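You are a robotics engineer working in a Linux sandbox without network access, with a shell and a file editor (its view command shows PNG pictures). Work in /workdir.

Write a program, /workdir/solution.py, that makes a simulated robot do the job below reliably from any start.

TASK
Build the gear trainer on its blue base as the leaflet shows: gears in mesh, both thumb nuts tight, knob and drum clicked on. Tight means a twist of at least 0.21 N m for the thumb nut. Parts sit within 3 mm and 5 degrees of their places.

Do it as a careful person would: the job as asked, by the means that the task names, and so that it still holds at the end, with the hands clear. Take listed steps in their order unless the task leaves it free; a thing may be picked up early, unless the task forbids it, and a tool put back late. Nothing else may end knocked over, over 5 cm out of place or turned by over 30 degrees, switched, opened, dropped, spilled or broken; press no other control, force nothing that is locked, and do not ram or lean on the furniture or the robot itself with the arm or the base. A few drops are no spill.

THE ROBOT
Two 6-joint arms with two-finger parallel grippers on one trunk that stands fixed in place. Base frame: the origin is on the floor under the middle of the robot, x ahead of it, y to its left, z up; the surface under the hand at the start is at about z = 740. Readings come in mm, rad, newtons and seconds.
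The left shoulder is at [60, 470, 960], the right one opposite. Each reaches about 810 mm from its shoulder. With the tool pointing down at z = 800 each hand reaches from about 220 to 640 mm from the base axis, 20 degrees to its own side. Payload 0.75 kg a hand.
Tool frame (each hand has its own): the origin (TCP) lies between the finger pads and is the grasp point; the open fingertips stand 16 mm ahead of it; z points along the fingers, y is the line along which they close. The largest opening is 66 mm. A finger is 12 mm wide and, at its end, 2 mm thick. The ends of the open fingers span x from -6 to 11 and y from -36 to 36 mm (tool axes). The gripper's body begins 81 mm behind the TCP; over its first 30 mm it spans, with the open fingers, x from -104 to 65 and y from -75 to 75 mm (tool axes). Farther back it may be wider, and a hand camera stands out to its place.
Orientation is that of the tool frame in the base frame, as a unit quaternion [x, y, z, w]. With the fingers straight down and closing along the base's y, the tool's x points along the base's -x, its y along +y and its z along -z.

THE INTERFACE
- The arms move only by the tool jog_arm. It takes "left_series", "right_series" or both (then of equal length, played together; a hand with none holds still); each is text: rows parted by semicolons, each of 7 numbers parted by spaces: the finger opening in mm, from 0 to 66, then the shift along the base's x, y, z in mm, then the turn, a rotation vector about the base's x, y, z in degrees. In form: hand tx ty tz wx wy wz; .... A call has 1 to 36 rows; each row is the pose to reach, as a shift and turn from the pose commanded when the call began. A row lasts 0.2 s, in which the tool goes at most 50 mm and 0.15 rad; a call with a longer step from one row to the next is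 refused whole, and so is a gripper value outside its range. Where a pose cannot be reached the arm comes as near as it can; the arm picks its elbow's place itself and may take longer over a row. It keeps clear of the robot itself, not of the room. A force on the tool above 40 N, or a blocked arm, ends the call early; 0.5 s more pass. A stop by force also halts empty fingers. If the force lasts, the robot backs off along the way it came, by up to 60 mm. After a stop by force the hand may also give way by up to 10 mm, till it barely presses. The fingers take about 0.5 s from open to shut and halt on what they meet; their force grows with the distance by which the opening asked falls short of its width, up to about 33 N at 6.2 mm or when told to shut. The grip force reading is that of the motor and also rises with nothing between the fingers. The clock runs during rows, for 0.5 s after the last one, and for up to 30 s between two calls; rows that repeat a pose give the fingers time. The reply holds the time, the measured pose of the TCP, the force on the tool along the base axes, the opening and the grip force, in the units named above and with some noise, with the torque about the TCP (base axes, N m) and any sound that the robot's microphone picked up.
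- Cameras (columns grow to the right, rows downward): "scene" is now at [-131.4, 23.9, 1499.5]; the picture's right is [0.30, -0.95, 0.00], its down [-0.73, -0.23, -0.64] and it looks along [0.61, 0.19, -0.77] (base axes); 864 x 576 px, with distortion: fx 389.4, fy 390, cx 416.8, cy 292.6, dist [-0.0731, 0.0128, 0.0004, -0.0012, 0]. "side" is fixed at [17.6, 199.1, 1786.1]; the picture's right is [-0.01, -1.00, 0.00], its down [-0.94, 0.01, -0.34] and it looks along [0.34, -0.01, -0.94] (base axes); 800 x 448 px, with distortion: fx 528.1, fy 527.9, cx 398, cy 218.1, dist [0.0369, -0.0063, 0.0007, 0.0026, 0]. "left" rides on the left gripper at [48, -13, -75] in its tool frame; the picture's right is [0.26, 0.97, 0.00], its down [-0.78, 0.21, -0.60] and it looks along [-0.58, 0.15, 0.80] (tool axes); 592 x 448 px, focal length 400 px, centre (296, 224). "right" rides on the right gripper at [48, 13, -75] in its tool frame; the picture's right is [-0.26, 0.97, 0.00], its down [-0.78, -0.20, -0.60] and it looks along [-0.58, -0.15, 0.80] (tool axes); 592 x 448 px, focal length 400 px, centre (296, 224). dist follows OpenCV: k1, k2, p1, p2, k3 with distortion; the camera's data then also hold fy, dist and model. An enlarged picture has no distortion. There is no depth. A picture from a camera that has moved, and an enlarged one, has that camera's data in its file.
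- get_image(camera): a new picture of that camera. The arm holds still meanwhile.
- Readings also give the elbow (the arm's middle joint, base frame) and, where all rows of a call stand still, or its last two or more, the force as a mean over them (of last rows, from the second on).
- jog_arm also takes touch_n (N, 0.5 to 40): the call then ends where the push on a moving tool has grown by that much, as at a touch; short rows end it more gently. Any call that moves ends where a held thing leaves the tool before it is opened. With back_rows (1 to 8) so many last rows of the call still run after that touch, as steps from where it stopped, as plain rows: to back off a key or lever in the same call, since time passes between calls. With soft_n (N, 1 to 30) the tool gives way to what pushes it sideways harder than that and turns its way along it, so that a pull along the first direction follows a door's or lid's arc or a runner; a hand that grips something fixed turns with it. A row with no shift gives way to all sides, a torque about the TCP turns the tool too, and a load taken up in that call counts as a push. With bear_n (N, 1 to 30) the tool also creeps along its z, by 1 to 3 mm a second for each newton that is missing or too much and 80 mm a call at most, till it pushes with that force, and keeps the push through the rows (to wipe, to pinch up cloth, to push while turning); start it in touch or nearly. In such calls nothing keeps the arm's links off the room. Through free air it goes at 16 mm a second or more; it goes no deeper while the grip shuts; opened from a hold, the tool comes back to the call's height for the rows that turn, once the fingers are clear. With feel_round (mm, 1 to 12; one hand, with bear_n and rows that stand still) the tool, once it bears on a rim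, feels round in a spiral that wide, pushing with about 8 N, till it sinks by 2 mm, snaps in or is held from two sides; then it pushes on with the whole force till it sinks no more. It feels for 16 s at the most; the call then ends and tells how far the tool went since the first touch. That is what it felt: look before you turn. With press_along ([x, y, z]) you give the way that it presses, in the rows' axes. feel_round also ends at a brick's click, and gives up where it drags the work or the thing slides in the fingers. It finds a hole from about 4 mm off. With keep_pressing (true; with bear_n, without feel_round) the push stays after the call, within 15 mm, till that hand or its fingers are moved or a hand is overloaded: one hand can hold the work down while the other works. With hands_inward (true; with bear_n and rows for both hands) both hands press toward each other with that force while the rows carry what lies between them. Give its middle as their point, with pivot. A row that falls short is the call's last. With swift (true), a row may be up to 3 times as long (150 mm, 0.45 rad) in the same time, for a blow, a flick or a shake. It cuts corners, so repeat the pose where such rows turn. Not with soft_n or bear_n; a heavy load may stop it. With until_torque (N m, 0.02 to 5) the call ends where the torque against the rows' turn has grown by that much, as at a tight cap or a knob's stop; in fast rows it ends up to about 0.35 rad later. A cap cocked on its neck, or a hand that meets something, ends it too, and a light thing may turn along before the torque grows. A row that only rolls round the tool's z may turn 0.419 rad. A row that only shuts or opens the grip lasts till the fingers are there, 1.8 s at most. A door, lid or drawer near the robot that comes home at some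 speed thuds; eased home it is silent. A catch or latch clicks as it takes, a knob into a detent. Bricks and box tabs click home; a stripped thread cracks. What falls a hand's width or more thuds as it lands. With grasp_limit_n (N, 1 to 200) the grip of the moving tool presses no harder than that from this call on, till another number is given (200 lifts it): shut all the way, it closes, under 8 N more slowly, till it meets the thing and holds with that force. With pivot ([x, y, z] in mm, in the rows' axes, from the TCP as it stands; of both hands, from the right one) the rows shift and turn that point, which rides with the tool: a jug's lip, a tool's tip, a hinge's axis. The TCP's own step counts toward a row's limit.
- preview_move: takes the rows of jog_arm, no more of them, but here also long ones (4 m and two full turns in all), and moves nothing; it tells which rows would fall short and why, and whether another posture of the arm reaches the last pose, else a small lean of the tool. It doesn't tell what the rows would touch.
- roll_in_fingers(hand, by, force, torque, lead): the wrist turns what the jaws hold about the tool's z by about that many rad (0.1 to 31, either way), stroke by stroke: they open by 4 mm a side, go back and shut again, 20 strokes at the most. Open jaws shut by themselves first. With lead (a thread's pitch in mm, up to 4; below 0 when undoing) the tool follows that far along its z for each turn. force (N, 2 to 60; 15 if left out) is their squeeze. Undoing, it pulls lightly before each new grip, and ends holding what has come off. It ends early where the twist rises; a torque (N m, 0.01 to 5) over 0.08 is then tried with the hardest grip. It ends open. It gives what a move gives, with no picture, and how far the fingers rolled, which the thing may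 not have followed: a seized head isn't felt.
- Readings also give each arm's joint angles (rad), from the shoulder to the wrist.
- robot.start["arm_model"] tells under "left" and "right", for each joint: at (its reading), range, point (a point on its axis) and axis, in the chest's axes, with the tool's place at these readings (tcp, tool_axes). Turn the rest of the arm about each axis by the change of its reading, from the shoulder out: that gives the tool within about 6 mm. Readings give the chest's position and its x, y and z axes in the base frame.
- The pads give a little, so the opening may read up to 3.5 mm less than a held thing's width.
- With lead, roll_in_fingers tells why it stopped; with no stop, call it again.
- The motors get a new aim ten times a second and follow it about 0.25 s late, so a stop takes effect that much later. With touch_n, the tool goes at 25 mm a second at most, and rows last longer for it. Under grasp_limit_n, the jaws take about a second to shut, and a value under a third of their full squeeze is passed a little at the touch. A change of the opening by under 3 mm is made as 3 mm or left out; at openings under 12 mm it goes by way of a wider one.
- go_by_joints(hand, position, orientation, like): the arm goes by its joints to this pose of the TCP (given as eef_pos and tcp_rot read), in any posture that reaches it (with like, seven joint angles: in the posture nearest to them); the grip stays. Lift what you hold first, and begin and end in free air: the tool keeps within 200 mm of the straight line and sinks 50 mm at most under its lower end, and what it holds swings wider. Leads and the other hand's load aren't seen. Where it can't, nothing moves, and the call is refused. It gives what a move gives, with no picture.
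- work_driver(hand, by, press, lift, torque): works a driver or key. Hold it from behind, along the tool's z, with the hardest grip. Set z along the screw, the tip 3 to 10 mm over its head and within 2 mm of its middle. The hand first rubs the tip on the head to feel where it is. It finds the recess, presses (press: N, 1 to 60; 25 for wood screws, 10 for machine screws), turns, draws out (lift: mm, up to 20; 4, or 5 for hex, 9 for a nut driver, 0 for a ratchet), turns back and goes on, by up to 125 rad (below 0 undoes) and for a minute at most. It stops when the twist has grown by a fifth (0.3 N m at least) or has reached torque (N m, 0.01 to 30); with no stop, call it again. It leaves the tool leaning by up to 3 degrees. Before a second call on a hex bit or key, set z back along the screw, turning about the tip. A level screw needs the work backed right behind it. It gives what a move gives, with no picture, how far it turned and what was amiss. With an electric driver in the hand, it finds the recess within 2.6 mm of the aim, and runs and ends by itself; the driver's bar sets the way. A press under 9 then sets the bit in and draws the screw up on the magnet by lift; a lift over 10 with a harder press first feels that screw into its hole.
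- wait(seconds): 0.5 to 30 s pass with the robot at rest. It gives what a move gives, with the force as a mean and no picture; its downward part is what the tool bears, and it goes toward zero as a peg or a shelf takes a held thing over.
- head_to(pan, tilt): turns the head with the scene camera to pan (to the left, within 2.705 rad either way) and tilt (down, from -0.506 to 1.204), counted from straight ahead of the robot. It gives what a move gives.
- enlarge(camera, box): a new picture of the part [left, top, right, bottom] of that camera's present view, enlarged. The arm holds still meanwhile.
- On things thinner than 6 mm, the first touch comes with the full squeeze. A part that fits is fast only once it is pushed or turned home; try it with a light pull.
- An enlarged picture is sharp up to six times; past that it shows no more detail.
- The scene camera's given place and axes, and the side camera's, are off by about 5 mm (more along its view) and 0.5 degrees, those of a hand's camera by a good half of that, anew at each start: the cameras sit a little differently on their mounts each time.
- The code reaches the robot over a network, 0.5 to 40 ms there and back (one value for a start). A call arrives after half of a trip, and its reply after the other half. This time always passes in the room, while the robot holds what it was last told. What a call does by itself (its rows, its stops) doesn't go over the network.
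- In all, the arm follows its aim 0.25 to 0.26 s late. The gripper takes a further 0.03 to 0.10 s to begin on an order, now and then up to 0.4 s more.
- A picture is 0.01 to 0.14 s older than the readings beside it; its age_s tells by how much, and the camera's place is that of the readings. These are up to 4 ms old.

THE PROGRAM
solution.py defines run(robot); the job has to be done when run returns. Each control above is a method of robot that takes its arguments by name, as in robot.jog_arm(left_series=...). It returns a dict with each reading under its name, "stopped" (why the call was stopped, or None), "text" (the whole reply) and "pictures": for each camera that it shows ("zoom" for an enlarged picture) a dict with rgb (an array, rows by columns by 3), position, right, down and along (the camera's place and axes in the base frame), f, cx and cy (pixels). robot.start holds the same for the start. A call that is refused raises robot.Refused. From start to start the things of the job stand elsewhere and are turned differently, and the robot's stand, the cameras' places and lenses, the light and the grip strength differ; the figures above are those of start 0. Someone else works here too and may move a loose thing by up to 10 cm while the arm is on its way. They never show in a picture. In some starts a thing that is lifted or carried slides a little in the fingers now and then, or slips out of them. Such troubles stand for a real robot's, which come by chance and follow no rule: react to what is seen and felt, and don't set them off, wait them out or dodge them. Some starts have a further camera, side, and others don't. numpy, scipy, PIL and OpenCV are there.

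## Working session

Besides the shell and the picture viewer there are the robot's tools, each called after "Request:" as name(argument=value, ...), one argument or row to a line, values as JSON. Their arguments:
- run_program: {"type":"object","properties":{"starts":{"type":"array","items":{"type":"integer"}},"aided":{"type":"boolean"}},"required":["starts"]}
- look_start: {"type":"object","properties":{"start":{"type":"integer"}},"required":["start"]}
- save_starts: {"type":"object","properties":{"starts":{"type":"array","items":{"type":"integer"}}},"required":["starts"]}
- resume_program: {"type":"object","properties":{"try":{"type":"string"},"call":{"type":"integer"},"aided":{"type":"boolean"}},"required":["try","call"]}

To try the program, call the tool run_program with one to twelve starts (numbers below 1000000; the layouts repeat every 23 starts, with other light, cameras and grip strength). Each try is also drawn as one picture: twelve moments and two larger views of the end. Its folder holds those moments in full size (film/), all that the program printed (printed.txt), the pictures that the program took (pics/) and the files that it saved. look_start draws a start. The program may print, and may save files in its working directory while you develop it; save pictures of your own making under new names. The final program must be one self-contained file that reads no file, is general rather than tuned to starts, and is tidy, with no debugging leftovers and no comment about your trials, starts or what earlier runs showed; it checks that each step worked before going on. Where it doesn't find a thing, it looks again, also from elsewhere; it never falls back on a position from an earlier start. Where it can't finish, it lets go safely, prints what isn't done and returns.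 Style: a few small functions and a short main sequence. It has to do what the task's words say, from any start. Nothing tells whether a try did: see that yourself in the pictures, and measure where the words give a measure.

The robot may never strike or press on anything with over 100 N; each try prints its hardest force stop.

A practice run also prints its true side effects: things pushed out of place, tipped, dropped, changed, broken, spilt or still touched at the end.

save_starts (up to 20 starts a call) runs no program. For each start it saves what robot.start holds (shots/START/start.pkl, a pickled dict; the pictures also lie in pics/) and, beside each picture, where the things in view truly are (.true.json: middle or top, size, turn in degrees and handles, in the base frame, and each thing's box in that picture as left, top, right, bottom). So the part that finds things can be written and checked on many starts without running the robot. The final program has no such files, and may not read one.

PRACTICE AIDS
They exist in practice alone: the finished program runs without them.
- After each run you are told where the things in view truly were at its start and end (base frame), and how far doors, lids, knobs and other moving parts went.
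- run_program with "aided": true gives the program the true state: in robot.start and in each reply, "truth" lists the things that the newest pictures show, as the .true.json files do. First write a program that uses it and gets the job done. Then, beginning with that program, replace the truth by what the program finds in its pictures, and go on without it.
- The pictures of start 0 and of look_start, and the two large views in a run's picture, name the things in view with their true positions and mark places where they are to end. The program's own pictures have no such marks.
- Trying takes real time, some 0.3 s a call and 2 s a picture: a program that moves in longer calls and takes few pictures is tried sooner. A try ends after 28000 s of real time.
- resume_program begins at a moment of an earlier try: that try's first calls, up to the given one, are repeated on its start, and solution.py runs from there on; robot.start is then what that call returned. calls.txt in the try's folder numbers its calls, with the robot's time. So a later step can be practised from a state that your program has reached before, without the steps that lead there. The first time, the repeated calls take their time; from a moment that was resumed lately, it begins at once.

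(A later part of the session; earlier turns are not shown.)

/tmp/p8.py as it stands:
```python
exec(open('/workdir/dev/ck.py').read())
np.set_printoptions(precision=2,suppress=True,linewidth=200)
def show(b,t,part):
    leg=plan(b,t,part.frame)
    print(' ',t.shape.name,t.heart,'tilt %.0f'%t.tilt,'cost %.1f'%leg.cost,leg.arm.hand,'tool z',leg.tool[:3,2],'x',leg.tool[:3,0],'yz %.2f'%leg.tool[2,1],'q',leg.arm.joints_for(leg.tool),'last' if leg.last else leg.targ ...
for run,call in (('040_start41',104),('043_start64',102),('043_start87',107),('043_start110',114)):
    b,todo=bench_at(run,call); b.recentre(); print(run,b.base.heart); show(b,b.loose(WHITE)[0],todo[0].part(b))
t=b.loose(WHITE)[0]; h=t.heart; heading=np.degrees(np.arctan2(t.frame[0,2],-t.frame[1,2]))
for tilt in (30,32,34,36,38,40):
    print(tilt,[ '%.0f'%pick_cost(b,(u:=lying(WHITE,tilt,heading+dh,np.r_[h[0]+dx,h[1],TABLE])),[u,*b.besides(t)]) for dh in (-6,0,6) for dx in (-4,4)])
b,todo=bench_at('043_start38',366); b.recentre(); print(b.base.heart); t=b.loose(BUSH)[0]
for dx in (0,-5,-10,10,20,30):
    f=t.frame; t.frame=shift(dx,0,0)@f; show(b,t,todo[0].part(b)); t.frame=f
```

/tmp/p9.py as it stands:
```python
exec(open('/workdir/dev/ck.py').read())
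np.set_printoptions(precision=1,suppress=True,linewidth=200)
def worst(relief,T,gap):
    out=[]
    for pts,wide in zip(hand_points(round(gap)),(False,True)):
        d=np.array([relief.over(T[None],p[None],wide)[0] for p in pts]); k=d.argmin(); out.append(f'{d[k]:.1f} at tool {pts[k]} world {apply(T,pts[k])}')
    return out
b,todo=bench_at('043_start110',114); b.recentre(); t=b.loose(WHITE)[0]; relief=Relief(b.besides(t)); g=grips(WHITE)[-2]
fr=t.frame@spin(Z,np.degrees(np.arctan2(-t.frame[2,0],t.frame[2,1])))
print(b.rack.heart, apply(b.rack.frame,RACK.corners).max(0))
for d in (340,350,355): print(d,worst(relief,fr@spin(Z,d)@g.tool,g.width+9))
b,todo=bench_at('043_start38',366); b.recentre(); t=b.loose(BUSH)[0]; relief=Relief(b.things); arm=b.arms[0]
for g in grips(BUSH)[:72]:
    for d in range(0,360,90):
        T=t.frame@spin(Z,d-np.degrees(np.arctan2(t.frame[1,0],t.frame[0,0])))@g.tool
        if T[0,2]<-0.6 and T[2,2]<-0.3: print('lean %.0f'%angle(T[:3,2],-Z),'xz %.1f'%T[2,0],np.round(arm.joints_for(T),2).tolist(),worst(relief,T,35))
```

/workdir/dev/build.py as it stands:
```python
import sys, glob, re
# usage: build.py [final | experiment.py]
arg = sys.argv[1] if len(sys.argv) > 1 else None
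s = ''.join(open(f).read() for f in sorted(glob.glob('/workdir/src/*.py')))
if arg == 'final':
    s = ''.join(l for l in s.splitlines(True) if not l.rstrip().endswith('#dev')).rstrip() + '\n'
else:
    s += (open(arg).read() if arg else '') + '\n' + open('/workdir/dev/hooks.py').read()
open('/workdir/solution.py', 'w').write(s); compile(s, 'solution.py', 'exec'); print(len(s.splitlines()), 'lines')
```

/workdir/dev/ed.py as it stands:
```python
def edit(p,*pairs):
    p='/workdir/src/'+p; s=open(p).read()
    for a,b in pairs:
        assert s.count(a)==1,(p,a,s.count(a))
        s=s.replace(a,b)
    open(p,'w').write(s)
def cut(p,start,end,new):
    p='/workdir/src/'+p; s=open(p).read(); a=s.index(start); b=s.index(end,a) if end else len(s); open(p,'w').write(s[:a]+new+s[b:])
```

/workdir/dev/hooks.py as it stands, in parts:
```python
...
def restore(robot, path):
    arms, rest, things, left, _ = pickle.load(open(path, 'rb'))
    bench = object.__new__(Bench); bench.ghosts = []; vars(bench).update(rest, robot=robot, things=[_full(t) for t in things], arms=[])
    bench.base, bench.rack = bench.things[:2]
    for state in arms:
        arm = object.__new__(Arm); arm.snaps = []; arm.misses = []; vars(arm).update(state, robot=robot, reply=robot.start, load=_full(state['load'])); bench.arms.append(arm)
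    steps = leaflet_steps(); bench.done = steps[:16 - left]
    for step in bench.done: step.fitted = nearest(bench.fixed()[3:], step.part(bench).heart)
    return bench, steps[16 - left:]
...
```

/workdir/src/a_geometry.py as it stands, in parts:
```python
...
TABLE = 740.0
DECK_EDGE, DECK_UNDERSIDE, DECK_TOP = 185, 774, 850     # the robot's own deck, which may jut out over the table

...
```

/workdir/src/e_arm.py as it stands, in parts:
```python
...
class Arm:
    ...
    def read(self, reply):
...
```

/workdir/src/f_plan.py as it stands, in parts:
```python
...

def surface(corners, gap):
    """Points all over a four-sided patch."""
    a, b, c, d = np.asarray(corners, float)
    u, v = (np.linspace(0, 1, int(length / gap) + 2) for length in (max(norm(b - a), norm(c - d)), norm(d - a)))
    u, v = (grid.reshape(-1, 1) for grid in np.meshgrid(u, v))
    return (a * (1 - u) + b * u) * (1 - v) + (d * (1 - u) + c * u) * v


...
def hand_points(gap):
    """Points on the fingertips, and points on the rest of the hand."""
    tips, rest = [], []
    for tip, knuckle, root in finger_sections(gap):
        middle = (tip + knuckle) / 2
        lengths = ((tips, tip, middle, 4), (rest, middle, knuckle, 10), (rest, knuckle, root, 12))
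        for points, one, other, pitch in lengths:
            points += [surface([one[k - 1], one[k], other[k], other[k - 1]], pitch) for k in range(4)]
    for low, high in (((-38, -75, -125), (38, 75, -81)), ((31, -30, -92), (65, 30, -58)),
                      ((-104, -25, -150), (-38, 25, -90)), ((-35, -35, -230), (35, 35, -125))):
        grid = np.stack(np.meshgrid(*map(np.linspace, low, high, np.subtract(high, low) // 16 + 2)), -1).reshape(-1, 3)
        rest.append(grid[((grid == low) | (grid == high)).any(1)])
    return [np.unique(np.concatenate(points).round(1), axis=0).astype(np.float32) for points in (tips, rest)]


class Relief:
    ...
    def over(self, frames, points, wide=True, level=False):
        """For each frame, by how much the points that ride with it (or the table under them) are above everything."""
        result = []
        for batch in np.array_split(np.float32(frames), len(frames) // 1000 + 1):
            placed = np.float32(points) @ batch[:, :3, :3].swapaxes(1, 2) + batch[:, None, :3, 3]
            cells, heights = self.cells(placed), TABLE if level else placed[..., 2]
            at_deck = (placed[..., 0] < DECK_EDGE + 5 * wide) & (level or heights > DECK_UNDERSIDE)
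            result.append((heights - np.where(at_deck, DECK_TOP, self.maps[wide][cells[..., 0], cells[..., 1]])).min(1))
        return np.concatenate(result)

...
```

```bash
cd /workdir; cat > /tmp/e1.py <<'EOF'
exec(open('/workdir/dev/ed.py').read())
edit('f_plan.py', ('''    for low, high in (((-38, -75, -125), (38, 75, -81)), ((31, -30, -92), (65, 30, -58)),
                      ((-104, -25, -150), (-38, 25, -90)), ((-35, -35, -230), (35, 35, -125))):
''','''    for low, high in HAND_BOXES:
'''), ('''def surface(corners, gap):''','''HAND_BOXES = (((-28, -75, -115), (28, 75, -81)),        # the fingers' rail, in the tool frame
              ((-38, -50, -125), (38, 50, -81)),        # the body
              ((31, -30, -92), (65, 30, -58)),          # the camera
              ((-104, -25, -150), (-38, 25, -90)),      # the motor
              ((-35, -35, -230), (35, 35, -125)))       # the wrist


def surface(corners, gap):'''))
edit('a_geometry.py', ('185, 774, 850','183, 778, 850'))
EOF
python /tmp/e1.py; python dev/build.py; python /tmp/p8.py; python /tmp/p9.py
```

```text
2033 lines
040_start41 [ 556.43 -141.13  758.  ]
  white gear [713.34  95.42 767.16] tilt 36 cost 61.8 left tool z [ 0.8  -0.15 -0.58] x [ 0.11  0.99 -0.1 ] yz 0.81 q [ 0.64  1.14  0.87 -1.02  0.46 -0.14] [407.36  56.95 743.53]
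043_start64 [ 557.14 -138.97  758.  ]
  white gear [712.83  98.31 767.09] tilt 36 cost 61.9 left tool z [ 0.8  -0.14 -0.58] x [ 0.1   0.99 -0.1 ] yz 0.81 q [ 0.64  1.14  0.86 -1.    0.47 -0.16] [406.88  58.14 743.53]
043_start87 [ 555.35 -139.62  758.  ]
  white gear [711.85  97.26 766.57] tilt 35 cost 62.3 left tool z [ 0.82 -0.15 -0.56] x [ 0.11  0.99 -0.1 ] yz 0.82 q [ 0.64  1.14  0.89 -1.12  0.46 -0.04] [405.46  57.79 743.53]
043_start110 [ 556.08 -140.7   758.  ]
  white gear [713.16  96.23 766.88] tilt 34 cost inf left tool z [-0.2   0.92  0.33] x [-0.61  0.15 -0.78] yz 0.53 q [ 0.67  1.58  0.3  -1.72  2.53  1.06] last
30 ['24', 'inf', '22', 'inf', '24', 'inf']
32 ['inf', 'inf', 'inf', 'inf', '23', 'inf']
34 ['25', '25', 'inf', 'inf', 'inf', 'inf']
36 ['24', '24', '24', '27', '30', 'inf']
38 ['22', '23', '23', '23', '23', '23']
40 ['21', '22', '22', '22', '22', '22']
[399.48 -88.84 758.  ]
  bush [173.77 172.62 750.88] tilt 0 cost inf left tool z [ 0. -0.  1.] x [-0.  1.  0.] yz 0.00 q [ 1.2   1.8   1.2  -3.15  3.01  0.37] last
  bush [168.77 172.62 750.88] tilt 0 cost inf left tool z [ 0. -0.  1.] x [-0.  1.  0.] yz 0.00 q [ 1.22  1.8   1.21 -3.15  3.02  0.35] last
  bush [163.77 172.62 750.88] tilt 0 cost inf left tool z [ 0. -0.  1.] x [-0.  1.  0.] yz 0.00 q [ 1.23  1.79  1.22 -3.15  3.02  0.34] last
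  bush [183.77 172.62 750.88] tilt 0 cost 6.5 left tool z [-0.71  0.   -0.71] x [-0.71 -0.    0.71] yz 0.00 q [0.82 0.7  1.84 0.56 1.27 0.43] last
  bush [193.77 172.62 750.88] tilt 0 cost 5.1 left tool z [-0.64  0.06 -0.77] x [-0.76  0.07  0.64] yz 0.00 q [0.85 0.68 1.82 0.47 1.25 0.43] last
  bush [203.77 172.62 750.88] tilt 0 cost 5.1 left tool z [-0.58  0.27 -0.77] x [-0.69  0.32  0.64] yz 0.00 q [0.92 0.75 1.66 0.29 1.4  0.3 ] last
[602.  143.9 745.1] [672.2 225.9 762.4]
340 ['4.0 at tool [ 11.2 -17.4   2.3] world [672.8 115.4 766.2]', '-2.1 at tool [ 28. -75. -81.] world [579.4 157.3 759.5]']
350 ['5.0 at tool [ 10.5 -15.9   5.8] world [674.1 108.1 767.2]', '3.2 at tool [ 28. -75. -81.] world [572.  137.9 764.9]']
355 ['5.5 at tool [ 10.5 -15.9   5.8] world [673.4 105.3 767.8]', '5.1 at tool [ 28. -75. -81.] world [569.3 127.7 766.9]']
lean 70 xz -0.9 [0.76, 0.95, 1.65, 0.68, 1.65, -2.8] ['10.2 at tool [ 8.4 19.4 16.2] world [171.7 153.2 750.2]', '-15.1 at tool [ 65.  30. -58.] world [260.7 142.6 722.4]']
lean 65 xz -0.9 [0.77, 0.89, 1.7, 0.66, 1.57, -2.79] ['10.3 at tool [ 8.4 19.4 16.2] world [172.1 153.2 750.3]', '-7.2 at tool [ 65.  30. -58.] world [263.3 142.6 730.3]']
lean 60 xz -0.9 [0.79, 0.83, 1.75, 0.64, 1.49, -2.77] ['10.3 at tool [ 8.4 19.4 16.2] world [172.6 153.2 750.3]', '-71.7 at tool [-9.9 30.  -8.2] world [184.6 142.6 778.3]']
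lean 55 xz -0.8 [0.8, 0.78, 1.8, 0.62, 1.41, -2.76] ['-70.7 at tool [-9.9 30.  -8.2] world [182.7 142.6 779.3]', '-70.7 at tool [-9.9 30.  -8.2] world [182.7 142.6 779.3]']
lean 50 xz -0.8 [0.82, 0.72, 1.84, 0.6, 1.33, -2.74] ['-70.0 at tool [-9.9 30.  -8.2] world [180.6 142.6 780. ]', '-70.0 at tool [-9.9 30.  -8.2] world [180.6 142.6 780. ]']
lean 45 xz -0.7 [0.85, 0.67, 1.89, 0.58, 1.25, -2.71] ['-69.5 at tool [-9.9 30.  -8.2] world [178.4 142.6 780.5]', '-69.5 at tool [-9.9 30.  -8.2] world [178.4 142.6 780.5]']
lean 40 xz -0.6 [0.87, 0.62, 1.94, 0.55, 1.17, -2.68] ['-71.8 at tool [-6.  30.  -8.2] world [179.1 142.6 778.2]', '-69.2 at tool [-9.9 30.  -8.2] world [176.2 142.6 780.8]']
lean 40 xz 0.6 [0.86, 0.64, 1.92, 0.55, 1.17, 0.46] ['-71.4 at tool [ 13.3 -30.   -8.2] world [178.8 142.6 778.6]', '-71.4 at tool [ 13.3 -30.   -8.2] world [178.8 142.6 778.6]']
lean 45 xz 0.7 [0.84, 0.69, 1.87, 0.57, 1.25, 0.43] ['-71.9 at tool [ 13.3 -30.   -8.2] world [180.8 142.6 778.1]', '-71.9 at tool [ 13.3 -30.   -8.2] world [180.8 142.6 778.1]']
lean 50 xz 0.8 [0.82, 0.74, 1.83, 0.59, 1.33, 0.4] ['10.3 at tool [ -1.6 -19.4  16.2] world [173.7 153.2 750.3]', '-66.2 at tool [ 14.9 -33.5 -16.3] world [188.  139.1 783.8]']
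lean 55 xz 0.8 [0.8, 0.8, 1.78, 0.62, 1.41, 0.38] ['10.3 at tool [ -1.6 -19.4  16.2] world [173.2 153.2 750.3]', '-10.2 at tool [-104.  -25.  -90.] world [318.9 147.6 727.3]']
lean 60 xz 0.9 [0.78, 0.85, 1.73, 0.64, 1.49, 0.36] ['10.3 at tool [ -1.6 -19.4  16.2] world [172.6 153.2 750.3]', '-22.8 at tool [-104.  -25.  -90.] world [315.7 147.6 714.7]']
lean 65 xz 0.9 [0.77, 0.91, 1.68, 0.66, 1.57, 0.35] ['10.3 at tool [ -1.6 -19.4  16.2] world [172.1 153.2 750.3]', '-35.2 at tool [-104.  -25.  -90.] world [311.6 147.6 702.3]']
lean 70 xz 0.9 [0.76, 0.97, 1.63, 0.68, 1.65, 0.34] ['10.2 at tool [ -1.6 -19.4  16.2] world [171.7 153.2 750.2]', '-50.7 at tool [-104.    0. -150.] world [362.8 172.6 710.8]']
```

```bash
cd /workdir; cat > /tmp/e1.py <<'EOF'
exec(open('/workdir/dev/ed.py').read())
edit('f_plan.py', ('((-28, -75, -115), (28, 75, -81)), ','((-25, -75, -115), (25, 75, -81)), '), ('DECK_EDGE + 5 * wide','DECK_EDGE + 2 * wide'))
edit('a_geometry.py', ('183, 778, 850','182, 778, 850'))
EOF
python /tmp/e1.py; python dev/build.py; python /tmp/p8.py; grep -n "DECK\|under_deck\|way_out" src/*.py; cat dev/res.sh; cat dev/ck.py
```

```text
2033 lines
040_start41 [ 556.43 -141.13  758.  ]
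  white gear [713.34  95.42 767.16] tilt 36 cost 61.8 left tool z [ 0.8  -0.15 -0.58] x [ 0.11  0.99 -0.1 ] yz 0.81 q [ 0.64  1.14  0.87 -1.02  0.46 -0.14] [407.36  56.95 743.53]
043_start64 [ 557.14 -138.97  758.  ]
  white gear [712.83  98.31 767.09] tilt 36 cost 61.2 left tool z [ 0.77 -0.31 -0.55] x [ 0.24  0.95 -0.2 ] yz 0.81 q [ 0.57  1.08  1.02 -1.11  0.2  -0.06] [406.88  58.14 743.53]
043_start87 [ 555.35 -139.62  758.  ]
  white gear [711.85  97.26 766.57] tilt 35 cost 62.3 left tool z [ 0.82 -0.15 -0.56] x [ 0.11  0.99 -0.1 ] yz 0.82 q [ 0.64  1.14  0.89 -1.12  0.46 -0.04] [405.46  57.79 743.53]
043_start110 [ 556.08 -140.7   758.  ]
  white gear [713.16  96.23 766.88] tilt 34 cost 62.5 left tool z [ 0.82 -0.15 -0.56] x [ 0.12  0.99 -0.1 ] yz 0.83 q [ 0.64  1.14  0.89 -1.13  0.45 -0.04] [406.56  57.02 743.53]
30 ['24', 'inf', '22', 'inf', '24', 'inf']
32 ['inf', 'inf', 'inf', 'inf', '23', 'inf']
34 ['25', '25', '25', '28', '31', 'inf']
36 ['24', '24', '24', '27', '30', 'inf']
38 ['22', '23', '23', '23', '23', '23']
40 ['21', '22', '22', '22', '22', '22']
[399.48 -88.84 758.  ]
  bush [173.77 172.62 750.88] tilt 0 cost inf left tool z [ 0. -0.  1.] x [-0.  1.  0.] yz 0.00 q [ 1.2   1.8   1.2  -3.15  3.01  0.37] last
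  bush [168.77 172.62 750.88] tilt 0 cost inf left tool z [ 0. -0.  1.] x [-0.  1.  0.] yz 0.00 q [ 1.22  1.8   1.21 -3.15  3.02  0.35] last
  bush [163.77 172.62 750.88] tilt 0 cost inf left tool z [ 0. -0.  1.] x [-0.  1.  0.] yz 0.00 q [ 1.23  1.79  1.22 -3.15  3.02  0.34] last
  bush [183.77 172.62 750.88] tilt 0 cost 6.5 left tool z [-0.7   0.12 -0.71] x [-0.7   0.12  0.71] yz 0.00 q [0.87 0.74 1.76 0.46 1.35 0.38] last
  bush [193.77 172.62 750.88] tilt 0 cost 5.1 left tool z [-0.63  0.11 -0.77] x [-0.75  0.13  0.64] yz 0.00 q [0.87 0.7  1.79 0.43 1.28 0.4 ] last
  bush [203.77 172.62 750.88] tilt 0 cost 5.0 left tool z [-0.53  0.37 -0.77] x [-0.63  0.44  0.64] yz 0.00 q [0.97 0.77 1.61 0.21 1.45 0.22] last
src/a_geometry.py:25:DECK_EDGE, DECK_UNDERSIDE, DECK_TOP = 182, 778, 850     # the robot's own deck, which may jut out over the table
src/b_shapes.py:129:    def under_deck(self):
src/b_shapes.py:131:        return max(DECK_EDGE + 5 - apply(self.frame, self.shape.corners)[:, 0].min(), 0)
src/b_shapes.py:133:    def way_out(self, tool):
src/b_shapes.py:136:        return -tool[:3, 2] if under_wheel or self.under_deck else Z
src/f_plan.py:56:            at_deck = (placed[..., 0] < DECK_EDGE + 2 * wide) & (level or heights > DECK_UNDERSIDE)
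src/f_plan.py:57:            result.append((heights - np.where(at_deck, DECK_TOP, self.maps[wide][cells[..., 0], cells[..., 1]])).min(1))
src/g_skills.py:117:    out = thing.way_out(tool)
src/g_skills.py:149:    arm.move(shift(*25 * thing.way_out(arm.tool)) @ arm.tool, 8)
src/g_skills.py:158:    home_in(arm, shift(*12 * thing.way_out(tool)) @ tool, 2.5)
src/g_skills.py:170:    if thing.under_deck:
src/g_skills.py:171:        arm.move(shift(thing.under_deck + 8, 0, 5) @ arm.tool, 6, TOUCH)
#!/bin/bash
# res.sh RUN CALL : build a solution that resumes from that checkpoint
echo "RESUME = '/workdir/runs/$1/ck$(printf %04d $2).pkl'" > /tmp/res.py; ls /workdir/runs/$1/ck$(printf %04d $2).pkl && python /workdir/dev/build.py /tmp/res.py
exec(open('/workdir/dev/views.py').read())
import time
note=lambda *a,**k: None
def bench_at(run,call):
    arms,rest,things,left,_=pickle.load(open(f'/workdir/runs/{run}/ck{call:04d}.pkl','rb'))
    full=lambda t: t and Thing(SH[t[0]],t[1],t[2])
    b=object.__new__(Bench); b.ghosts=[]; vars(b).update(rest,robot=None,things=[full(t) for t in things],arms=[]); b.base,b.rack=b.things[:2]
    for st in arms:
        a=object.__new__(Arm); a.misses=[]; vars(a).update(st,robot=None,reply={st['hand']+'_finger_gap':30},load=full(st['load'])); b.arms.append(a)
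    return b,leaflet_steps()[16-left:]
```

```bash
cd /workdir; cat src/b_shapes.py src/c_vision.py
```

```text
# ---------------------------------------------------------------- shapes

class Shape:
    """A kind of rigid thing as the cameras see it: edges, round rods, convex solids and colour spots."""

    def __init__(self, name, colour=None, count=1, tilts=(0,), period=0, holds=()):
        self.name, self.colour, self.count = name, colour, count
        self.tilts = tilts                    # in which it can lie, in degrees from upright
        self.period = period                  # the turn after which it looks the same; 0 if it is round
        self.holds = holds                    # where to pinch it: y, z, reach of the fingertips past z, width
        self.rims = []                        # where to pinch a wheel by its faces: radius, z, width
        self.edges = np.zeros((0, 4, 3))      # point, tangent, normals of the two faces
        self.bevels = np.zeros(0)             # by how much each edge is chamfered
        self.rods = []                        # foot, radius, height
        self.solids, self.pieces = [], []     # face planes, and corners, of each convex piece
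        self.corners = np.zeros((0, 3))
        self.deck = None                      # height of a flat top that parts can fall on
        self.spots = np.zeros((0, 2, 3))      # points that have its colour, and their normals

    @property
    def heart(self):
        return (self.spots[:, 0] if len(self.spots) else self.corners).mean(0)

    @property
    def steady_tilts(self):
        return self.tilts[:2] if self is RED else self.tilts

    @property
    def points(self):
        return np.r_[self.corners, self.spots[:, 0]]

    def add_edges(self, points, tangent, one, other, bevel=0.0):
        self.edges = np.concatenate([self.edges, np.stack(np.broadcast_arrays(points, tangent, one, other), 1)])
        self.bevels = np.r_[self.bevels, [bevel] * len(points)]
        return self

    def line(self, a, b, one, other, gap=2.0):
        a, b = np.asarray(a, float), np.asarray(b, float)
        count = int(norm(b - a) / gap + 0.77) or 1
        along = (np.arange(count)[:, None] + 0.5) / count
        return self.add_edges(a + along * (b - a), unit(b - a), one, other)

    def outline(self, points, normal, gap=2.0):
        for a, b in zip(points, np.roll(points, -1, 0)):
            self.line(a, b, normal, normal, gap)
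        return self

    def paint(self, points, normal):
        self.spots = np.concatenate([self.spots, np.stack(np.broadcast_arrays(points, normal), 1)])
        return self

    def solid(self, points):
        points = np.asarray(points, float)
        self.solids.append(np.unique(ConvexHull(points).equations.round(5), axis=0))
        self.pieces.append(points)
        self.corners = np.concatenate(self.pieces)
        return self

    def drum(self, radius, low, high, at=(0, 0, 0)):
        ring = circle(12) * radius + at
        return self.solid(np.r_[ring + low * Z, ring + high * Z])

    def box(self, low, high, gap=None):
        """A box; with a gap, its edges are sampled too, all but those of its underside."""
        corners = np.array(list(product(*zip(low, high))), float)
        middle = corners.mean(0)
        for a, b in product(corners, repeat=2) if gap else ():
            if np.count_nonzero(b - a) == 1 and (b - a).sum() > 0 and b[2] > low[2]:
                faces = np.diag(np.sign(a - middle))[a == b]
                self.line(a, b, *faces, gap)
        return self.solid(corners)

    def rings(self, profile, at=(0, 0, 0)):
        """The corner circles of a turned profile that runs anticlockwise in (radius, height, chamfer)."""
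        profile = np.array(profile, float)
        normals = unit(np.diff(profile[:, :2], axis=0) @ [[0, -1], [1, 0]])
        for (radius, height, bevel), one, other in zip(profile[1:-1], normals, normals[1:]):
            out = circle(int(radius * 2.5 + 12.1))
            if one[0] * other[1] < one[1] * other[0]:       # a hollow corner shows with its wall
                one = other = max(one, other, key=lambda n: abs(n[0]))
            self.add_edges(out * radius + height * Z + at, np.cross(Z, out),
                           out * one[0] + one[1] * Z, out * other[0] + other[1] * Z, bevel)
        return self

    def turned(self, profile, at=(0, 0, 0), painted=True):
        for (r0, z0, _), (r1, z1, _) in zip(profile, profile[1:]):
            if r0 == r1 and z1 > z0:
                self.rods.append((np.add(at, z0 * Z), r0, z1 - z0))
                self.drum(r0, z0, z1, at)
                for height in np.linspace(z0, z1, int((z1 - z0) / 6) + 3)[1:-1] if painted else ():
                    self.paint(circle(10) * r0 + height * Z + at, circle(10))
            elif z0 == z1 and abs(r0 - r1) > 3 and painted:
                self.paint(circle(20) * (r0 + r1) / 2 + z0 * Z + at, Z * np.sign(r0 - r1))
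        return self.rings(profile, at)

    def hole(self, at, radius, bevel):
        return self.rings([(radius + 9, 0, 0), (radius, 0, bevel), (radius, -9, 0)], at)

    def gear(self, teeth, low, high, free=None):
        """A toothed wheel. The fingers can pinch its faces from the rim down to the radius free."""
        self.rims += [(free, (low + high) / 2, high - low)] if free else []
        pitch = 1.5 * teeth
        tooth = np.array([(-4.2, -2.3), (0, -2.3), (2.45, -1), (2.45, 1), (0, 2.3), (-4.2, 2.3)]) + (pitch, 0)
        rim = np.concatenate([out * tooth[:, :1] + np.cross(Z, out) * tooth[:, 1:] for out in circle(teeth)])
        for height, normal in ((low, -Z), (high, Z)):
            self.outline(rim + height * Z, normal, 4.0)
            self.paint(circle(teeth) * (pitch - 5) + height * Z, normal)
        self.paint(circle(teeth) * (pitch + 2) + (low + high) / 2 * Z, circle(teeth))
        return self.drum(pitch + 2, low, high)


@dataclass(eq=False)
class Thing:
    shape: Shape
    frame: np.ndarray
    loose: bool = False

    @property
    def heart(self):
        return apply(self.frame, self.shape.heart)

    @property
    def tilt(self):
        return angle(self.frame[:3, 2], Z)

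    @property
    def under_deck(self):
        """How far it reaches under the robot's deck."""
        return max(DECK_EDGE + 5 - apply(self.frame, self.shape.corners)[:, 0].min(), 0)

    def way_out(self, tool):
        """The way in which fingers at the tool's pose come clear of it: up, unless a wheel or the deck is over them."""
        under_wheel = self.shape in GEARS and (self.tilt > 110 or abs(tool[:3, 1] @ self.frame[:3, 2]) > 0.9)
        return -tool[:3, 2] if under_wheel or self.under_deck else Z

    def strays(self, other, limit):
        """Whether it lies more than limit mm or degrees from another thing."""
        return max(norm(self.heart - other.heart), angle(self.frame[:3, 2], other.frame[:3, 2])) > limit


def nearest(things, point):
    return min(things, key=lambda thing: norm(thing.heart - point))


# ---------------------------------------------------------------- seeing

VIVID = ("blue", "brass", "red", "green")       # grey and black change much with gloss


def ramp(values, low, high):
    return np.clip((values - low) / (high - low), 0, 1)


class View:
    """A picture with its camera's pose, and the maps that shapes are matched against."""

    def __init__(self, picture, frame, table_colour=None):
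        self.rgb, self.frame, self.table_colour = picture["rgb"].astype(np.float32), frame, table_colour
        if table_colour is None:
            some = self.rgb[::4, ::4].reshape(-1, 3)
            self.table_colour = np.median(some[some.sum(1) >= np.percentile(some.sum(1), 75)], axis=0) + 6
        self.f, self.centre = picture["f"], np.array([picture["cx"], picture["cy"]])
        self.size = np.array(self.rgb.shape[1::-1])
        self.tone = cv2.GaussianBlur(np.sqrt(self.rgb + 8) * 16, (0, 0), 0.7)
        self.maps = {}

    @property
    def eye(self):
        return self.frame[:3, 3]

    def pixels(self, points):
        seen = (points - self.eye) @ self.frame[:3, :3]
        return seen[..., :2] / np.maximum(seen[..., 2:], 1) * self.f + self.centre

    def at_height(self, pixels, height):
        flat = (np.asarray(pixels, float) - self.centre) / self.f
        rays = np.concatenate([flat, np.ones_like(flat[..., :1])], -1) @ self.frame[:3, :3].T
        return self.eye + rays * (height - self.eye[2]) / np.minimum(rays[..., 2:], -0.01)

    def inside(self, pixels, border=3):
        return ((pixels > border) & (pixels < self.size - 1 - border)).all(-1)

    def scale(self, point):
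        """Pixels to the millimetre at a point."""
        return self.f / max((point - self.eye) @ self.frame[:3, 2], 20)

    def directions(self, blur):
        """Edge directions as doubled-angle vectors: of length 1 on an edge, 0 on a plain surface."""
        if blur not in self.maps:
            tone = cv2.GaussianBlur(self.tone, (0, 0), max(blur * 0.6, 0.5))
            gx, gy = (cv2.Sobel(tone, -1, *order) / 8 for order in ((1, 0), (0, 1)))
            xx, yy, xy = (gx * gx).sum(2), (gy * gy).sum(2), (gx * gy).sum(2)
            doubled = np.dstack([xx - yy, 2 * xy]) / (xx + yy + 9 / max(blur, 1))[..., None]
            self.maps[blur] = cv2.GaussianBlur(doubled, (0, 0), max(blur * 0.6, 0.3))
        return self.maps[blur]

    def colour(self, name):
        """How much each pixel has the named colour, judged against the colour of the table."""
        if name not in self.maps:
            tint = np.log((cv2.GaussianBlur(self.rgb, (0, 0), 1.2) + 6) / np.float32(self.table_colour))
            r, g, b = tint.transpose(2, 0, 1)
            bare = np.float32((abs(b - r) < 0.09) & (abs(r - g) < 0.06) & (abs(r) < 0.4))
            cool = b - r - cv2.blur(bare * (b - r), (151, 151)) / (cv2.blur(bare, (151, 151)) + 0.02)
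            self.maps.update({
                "blue": ramp(b - r, 0.45, 0.65) * ramp(b - g, 0.1, 0.2),
                "brass": ramp(g - b, 0.15, 0.35) * ramp(r - g, -0.1, 0) * ramp(r - g, 0.45, 0.3),
                "red": ramp(r - g, 0.35, 0.6),
                "green": ramp(g - r, 0.25, 0.5) * ramp(g - b, 0, 0.12),
                "black": ramp(np.maximum(r, b), -0.75, -1.05) * ramp(g, -0.75, -1.05),
                "grey": ramp(cool, 0.025, 0.08) * ramp(cool, 0.55, 0.4) * ramp(r, -1.1, -0.75),
            })
        return self.maps[name]


def camera_frame(picture):
    axes = Rotation.from_matrix(np.c_[picture["right"], picture["down"], picture["along"]])
    return pose(axes.as_matrix(), picture["position"])


def sample(image, pixels):
    pixels = np.asarray(pixels, np.float32)
    grid = pixels.reshape(len(pixels), -1, 2)
    values = cv2.remap(image, grid[..., 0], grid[..., 1], cv2.INTER_LINEAR, borderMode=cv2.BORDER_REPLICATE)
    return values.reshape(pixels.shape[:-1] + image.shape[2:])


def pierce(planes, starts, rays):
    """Where rays enter and leave a convex solid, in ray lengths. They miss it if they leave first."""
    slope = rays @ planes[:, :3].T
    meets = -(planes[:, 3] + starts @ planes[:, :3].T) / np.where(abs(slope) < 1e-9, 1e-9, slope)
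    return np.where(slope <= -1e-9, meets, 0).max(-1), np.where(slope > -1e-9, meets, np.inf).min(-1)


def hidden(eye, points, things, margin=0.0):
    """Which of the points the things hide from the eye."""
    result = np.zeros(len(points), bool)
    for thing in things:
        back = inv(thing.frame)
        start = apply(back, eye)
        rays = apply(back, points) - start
        for planes in thing.shape.solids:
            enters, leaves = pierce(planes - (0, 0, 0, margin), start, rays)
            result |= (enters < leaves) & (enters < 1 - (2.5 + margin) / norm(rays, axis=1))
    return result


def showing(view, thing, samples, blockers):
    """Those of a thing's samples (each begins with a point in the thing's frame) that a view shows."""
    samples = samples[view.inside(view.pixels(apply(thing.frame, samples[:, 0])))]
    points = apply(thing.frame, samples[:, 0])
    return samples[~(hidden(view.eye, points, [thing]) | hidden(view.eye, points, blockers, 0.7))]


def outline_of(shape, eye):
    """The points and tangents of a shape's edges and sides, and whether they face the eye."""
    points, tangents, one, other = shape.edges.transpose(1, 0, 2)
    facing = np.einsum("nij,nj->ni", shape.edges[:, 2:], unit(eye - points))
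    upper = (facing[:, 0] > facing[:, 1]) == (facing.sum(1) > 0)        # which side of a chamfer is the outline
    share = np.where(facing.min(1) > 0, abs(one[:, 2]), upper)[:, None]
    pieces = [np.stack([points - shape.bevels[:, None] * (share * one + (1 - share) * other), tangents], 1)]
    shown = [facing.max(1) > 0.08]
    for (foot, radius, height), sign in product(shape.rods, (-1, 1)):
        towards = (eye - foot) * (1, 1, 0)
        cos = radius / max(norm(towards), radius)
        out = unit(towards) * cos + sign * np.cross(Z, unit(towards)) * np.sqrt(1 - cos * cos)
        count = int(height * min(norm(towards) / norm(eye - foot), 0.67) + 0.1)         # few if seen end on
        heights = np.linspace(1.3, height - 1.3, count)[:, None] * Z
        pieces.append(np.stack(np.broadcast_arrays(foot + out * radius + heights, Z), 1))
        shown.append(np.full(len(heights), cos < 0.8))
    return np.concatenate(pieces), np.concatenate(shown)


def contour(view, thing, blockers):
    """The points and tangents of the edges that a thing shows, in its own frame."""
    edges, shown = outline_of(thing.shape, apply(inv(thing.frame), view.eye))
    return showing(view, thing, edges[shown], blockers)


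def colour_pixels(view, thing, blockers):
    """The pixels at which a thing should show its colour."""
    spots, eye = thing.shape.spots, apply(inv(thing.frame), view.eye)
    spots = spots[(spots[:, 1] * unit(eye - spots[:, 0])).sum(1) > 0.25]
    return view.pixels(apply(thing.frame, showing(view, thing, spots, blockers)[:, 0]))


def project_edges(view, edges, frame):
    """Each edge sample's point, its pixel and the edge's normal in the picture."""
    points = apply(frame, edges[:, 0])
    pixels = view.pixels(points)
    along = unit(view.pixels(apply(frame, edges[:, 0] + 0.1 * edges[:, 1])) - pixels)
    return points, pixels, along @ [[0, 1], [-1, 0]]


def nearest_edges(view, pixels, normals, reach):
    """How far along each normal the picture's best edge lies, and how clear that edge is."""
    offsets = np.arange(-int(2 * reach) - 3, int(2 * reach) + 4)
    lines = pixels[:, None] + offsets[:, None] * normals[:, None]
    along = normals[:, None] @ [[0, 1], [-1, 0]]
    one, middle, other = (sample(view.tone, lines + k * along) for k in (-1, 0, 1))
    mean = (one + middle + other) / 3
    slope = norm(mean[:, 2:] - mean[:, :-2], axis=2) / 2
    aslant = norm(other - one, axis=2)[:, 2:-2] / 2
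    before, here, after = slope[:, :-2], slope[:, 1:-1], slope[:, 2:]
    peaks = (here > before) & (here >= after) & (here > 1.5 * aslant)
    clear = peaks * here ** 2 / (here ** 2 + 16)
    places = offsets[2:-2] + np.clip((before - after) / np.minimum(2 * (before + after - 2 * here), -1e-6), -1, 1)
    best = (clear * here ** 0.3 * np.exp(-(places / reach) ** 2 / 2)).argmax(1)
    rows = np.arange(len(pixels))
    return places[rows, best], clear[rows, best]


def spread(sigmas, axes=np.eye(3)):
    """The covariance of a pose that is known to sigmas (mm and degrees) along the given axes."""
    both = np.kron(np.eye(2), axes[:3, :3])
    return both @ np.diag(np.r_[sigmas[:3], rad(sigmas[3:])] ** 2) @ both.T


@dataclass
class Match:
    thing: Thing
    score: float            # 1 if all edges are where the shape has them
    doubt: np.ndarray = None
    count: int = 0          # of the edge samples in view

    @property
    def evidence(self):
        """What speaks for the match, less what speaks against it. Unlike the score, it grows with the detail."""
        return self.score * (self.count + 10) - 0.4 * self.count


def slide(view, thing, span, blockers=()):
    """Slides a thing's outline and colour over the picture, by up to span mm, to where they fit best."""
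    edges, spots = contour(view, thing, blockers), colour_pixels(view, thing, blockers)
    if len(edges) < 12:
        return Match(thing, -1.0)
    edges = edges[np.linspace(0, len(edges) - 1, min(len(edges), 160)).astype(int)]
    points, pixels, normals = project_edges(view, edges, thing.frame)
    scale = view.scale(points.mean(0))
    blur = 2 if span * scale < 30 else 3
    line = np.linspace(-span, span, 2 * int(np.ceil(span * scale / blur)) + 1)
    shifts = np.stack(np.meshgrid(line, line), -1).reshape(-1, 2)
    doubled = np.c_[normals[:, 0] ** 2 - normals[:, 1] ** 2, 2 * normals.prod(1)].astype(np.float32)
    scores = np.einsum("nsk,nk->s", sample(view.directions(blur), pixels[:, None] + shifts * scale), doubled)
    scores /= len(edges) + 10
    if len(spots) > 3:
        lacking = 1 - sample(view.colour(thing.shape.colour), spots[:, None] + shifts * scale).mean(0)
        scores *= 1 - lacking * (0.7 if thing.shape.colour in VIVID else 0.3)
    frame = shift(*view.frame[:3, :2] @ shifts[scores.argmax()]) @ thing.frame
    return Match(replace(thing, frame=frame), scores.max())


def fit(views, thing, doubt, blockers=(), prior=None, reaches=(5, 3, 2, 1.5, 1.2)):
    """Refines a thing's pose by the edges in the views. doubt is the prior's covariance, about its heart."""
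    prior = prior or thing
    about, spring = prior.heart, inv(doubt)
    for k, reach in enumerate(np.repeat(reaches, 2)):
        if k % 4 == 0:
            shown = [(view, edges) for view in views if len(edges := contour(view, thing, blockers)) > 8]
        if not shown:
            return Match(thing, 0.0, doubt)
        slopes, errors, clears = [], [], []
        for view, edges in shown:
            points, pixels, normals = project_edges(view, edges, thing.frame)
            error, clear = nearest_edges(view, pixels, normals, reach)
            depth = (points - view.eye) @ view.frame[:3, 2:3]
            push = np.c_[normals * view.f, -((pixels - view.centre) * normals).sum(1)] @ view.frame[:3, :3].T / depth
            slopes.append(np.c_[push, np.cross(points - about, push)])
            errors.append(error)
            clears.append(clear)
        slope, error, clear = map(np.concatenate, (slopes, errors, clears))
        step, pull = np.zeros(6), spring @ step_between(thing.frame, prior.frame, about)
        for width in (reach, reach * 0.6, reach * 0.5):
            weighted = slope.T * clear / (1 + ((error - slope @ step) / width) ** 2) ** 2 / (4 * reach)
            step = np.linalg.solve(weighted @ slope + spring, weighted @ error + pull)
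        thing = replace(thing, frame=nudged(thing.frame, step, about))
    score = np.sum(clear * np.exp(-((error - slope @ step) / 1.5) ** 2)) / (len(error) + 10)
    return Match(thing, score, inv(weighted @ slope + spring), len(error))


def share_of(colours, view, thing, blockers):
    """How much of a thing shows in any of the colours."""
    pixels = colour_pixels(view, thing, blockers)
    return sample(sum(map(view.colour, colours)), pixels).mean() if len(pixels) > 3 else 0


def with_colour(view, match, blockers):
    """The match, with a lower score as far as the thing's colour is missing."""
    share = share_of([match.thing.shape.colour], view, match.thing, blockers)
    return replace(match, score=match.score * ramp(share, 0.1, 0.55))


def has_its_colour(view, thing, blockers, lenient):
    """Whether a thing shows no strange colour and its own, unless glare is allowed for or only a shaft is in view."""
    own = {thing.shape.colour} & set(VIVID)
    lenient = lenient or (thing.shape in GEARS and len(colour_pixels(view, thing, blockers)) < 4)
    return (share_of(set(VIVID) - own, view, thing, blockers) < 0.25
            and (not own or lenient or share_of(own, view, thing, blockers) > 0.4))


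def ranked(matches):
    return sorted(matches, key=lambda match: -match.score)


def best(matches):
    return ranked(matches)[0]


def scattered(view, thing, doubt):
    """Guesses at a pose that differ in their turn and in their distance from the eye, as far as these are in doubt."""
    degrees, ray = np.degrees(np.sqrt(np.trace(doubt[3:, 3:]))), unit(thing.heart - view.eye)
    count = int(25 + 6 * degrees) if degrees > 2 else 0
    steps = np.random.default_rng(0).multivariate_normal(np.zeros(6), 1.5 * doubt, count)
    return [thing] + [replace(thing, frame=nudged(thing.frame, np.r_[ray * (ray @ step[:3]), step[3:]], thing.heart))
                      for step in steps]


def lookalikes(thing):
    """A thing, and the poses that are easily taken for its own: a gear a little turned, the bridge one hole on."""
    changes = [np.eye(4)]
    if thing.shape is BRIDGE:
        changes += [shift(0, y, 0) for y in (-PITCH, PITCH)]
    elif thing.shape in GEARS:
        changes += [spin(Z, degrees) for degrees in range(3, thing.shape.period, 3)]
    return [replace(thing, frame=thing.frame @ change) for change in changes]


def flipped(thing):
    return replace(thing, frame=thing.frame @ shift(0, 0, thing.shape.corners[:, 2].max()) @ spin(X, 180))


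def likeliest(view, guesses, span, blockers, favour=1.0):
    """The guess that can be slid to the best fit. The first one's score is multiplied by favour."""
    scores = np.array([slide(view, guess, span, blockers).score for guess in guesses])
    scores[0] *= favour
    return guesses[scores.argmax()]
```

```bash
cd /workdir; cat > /tmp/e1.py <<'EOF'
exec(open('/workdir/dev/ed.py').read())
edit('f_plan.py', ('DECK_EDGE + 2 * wide','DECK_EDGE'))
edit('a_geometry.py', ('182, 778, 850','181, 779, 850'))
EOF
python /tmp/e1.py; sed -i 's/^    steps = leaflet_steps(); bench.done/    bench.recentre()\n    steps = leaflet_steps(); bench.done/' dev/hooks.py; python dev/build.py; python /tmp/p8.py | tail -7; bash dev/res.sh 043_start38 366
```

```text
2034 lines
[399.48 -88.84 758.  ]
  bush [173.77 172.62 750.88] tilt 0 cost 22.4 left tool z [-0.82  0.   -0.57] x [ 0.57  0.   -0.82] yz -0.00 q [ 0.8   0.78  1.8   0.62  1.41 -2.76] [ 250.12 -135.91  740.  ]
  bush [168.77 172.62 750.88] tilt 0 cost inf left tool z [ 0. -0.  1.] x [-0.  1.  0.] yz 0.00 q [ 1.22  1.8   1.21 -3.15  3.02  0.35] last
  bush [163.77 172.62 750.88] tilt 0 cost inf left tool z [ 0. -0.  1.] x [-0.  1.  0.] yz 0.00 q [ 1.23  1.79  1.22 -3.15  3.02  0.34] last
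  bush [183.77 172.62 750.88] tilt 0 cost 5.1 left tool z [-0.64  0.   -0.77] x [-0.77 -0.    0.64] yz 0.00 q [0.85 0.65 1.89 0.53 1.19 0.46] last
  bush [193.77 172.62 750.88] tilt 0 cost 5.1 left tool z [-0.6   0.22 -0.77] x [-0.72  0.26  0.64] yz 0.00 q [0.92 0.72 1.72 0.34 1.35 0.34] last
  bush [203.77 172.62 750.88] tilt 0 cost 5.0 left tool z [-0.49  0.41 -0.77] x [-0.59  0.49  0.64] yz -0.00 q [0.99 0.78 1.59 0.17 1.46 0.18] last
/workdir/runs/043_start38/ck0366.pkl
2035 lines
```

Request:
resume_program(
  try="043_start38",
  call=366,
)

```text
start 38: the program ran to its end; ended at 806 s after 29 calls; force stops 0; side effects: none; picture: runs/044_start38/film.png
truly, at the start (base frame, mm): brass bush middle [256.0, 123.0, 748.0], turned 92.0 degrees; brass bush middle [213.0, 257.0, 748.0], turned -148.0 degrees; brass bush middle [252.0, 50.0, 748.0], turned -103.0 degrees; brass bush middle [273.0, 310.0, 748.0], turned -51.0 degrees; brass bush middle [208.0, -34.0, 748.0], turned -53.0 degrees; brass bush middle [556.0, 172.0, 748.0], turned -128.0 degrees; red gear shaft middle [530.0, 59.0, 782.0], turned 148.0 degrees; white gear shaft middle [406.0, 93.0, 776.0], turned -8.0 degrees; green gear shaft middle [494.0, -59.0, 770.0], turned -127.0 degrees; bearing bridge middle [316.0, -4.0, 745.0], turned -90.0 degrees; spacer pillar middle [240.0, -291.0, 762.0], turned 102.0 degrees; spacer pillar middle [571.0, -371.0, 762.0], turned 48.0 degrees; thumb nut middle [563.0, -143.0, 747.0], turned -11.0 degrees; thumb nut middle [234.0, -243.0, 747.0], turned -168.0 degrees; hand knob middle [536.0, -271.0, 748.0], turned -70.0 degrees; output drum middle [350.0, -344.0, 748.0], turned -42.0 degrees
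truly, at the end (base frame, mm): brass bush middle [397.0, -138.0, 757.0], turned -9.0 degrees; brass bush middle [174.0, 174.0, 748.0], turned -143.0 degrees; brass bush middle [397.0, -90.0, 757.0], turned -111.0 degrees; brass bush middle [397.0, -91.0, 811.0], turned 75.0 degrees; brass bush middle [397.0, -42.0, 757.0], turned -124.0 degrees; brass bush middle [397.0, -42.0, 811.0], turned -153.0 degrees; red gear shaft middle [397.0, -42.0, 793.0], turned 139.0 degrees; white gear shaft middle [397.0, -91.0, 786.0], turned -84.0 degrees; green gear shaft middle [397.0, -139.0, 792.0], turned 175.0 degrees; bearing bridge middle [397.0, -91.0, 806.0], turned -90.0 degrees; spacer pillar middle [397.0, -194.0, 780.0], turned 103.0 degrees; spacer pillar middle [397.0, 14.0, 780.0], turned 94.0 degrees; thumb nut middle [563.0, -143.0, 747.0], turned -11.0 degrees; thumb nut middle [234.0, -243.0, 747.0], turned -168.0 degrees; hand knob middle [536.0, -271.0, 748.0], turned -70.0 degrees; output drum middle [350.0, -344.0, 748.0], turned -42.0 degrees
Trying again: the left hand can't get to its place
Trying again: the left arm was stopped on its way
Trying again: the left arm was stopped on its way
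Trying again: the left arm was stopped on its way
Trying again: the left arm was stopped on its way
Trying again: the left arm was stopped on its way
Trying again: the left arm was stopped on its way
Trying again: the left arm was stopped on its way
Trying again: the left arm was stopped on its way
Trying again: the left arm was stopped on its way
Trying again: the left arm was stopped on its way
GAVE UP the left arm was stopped on its way
CRASH
```

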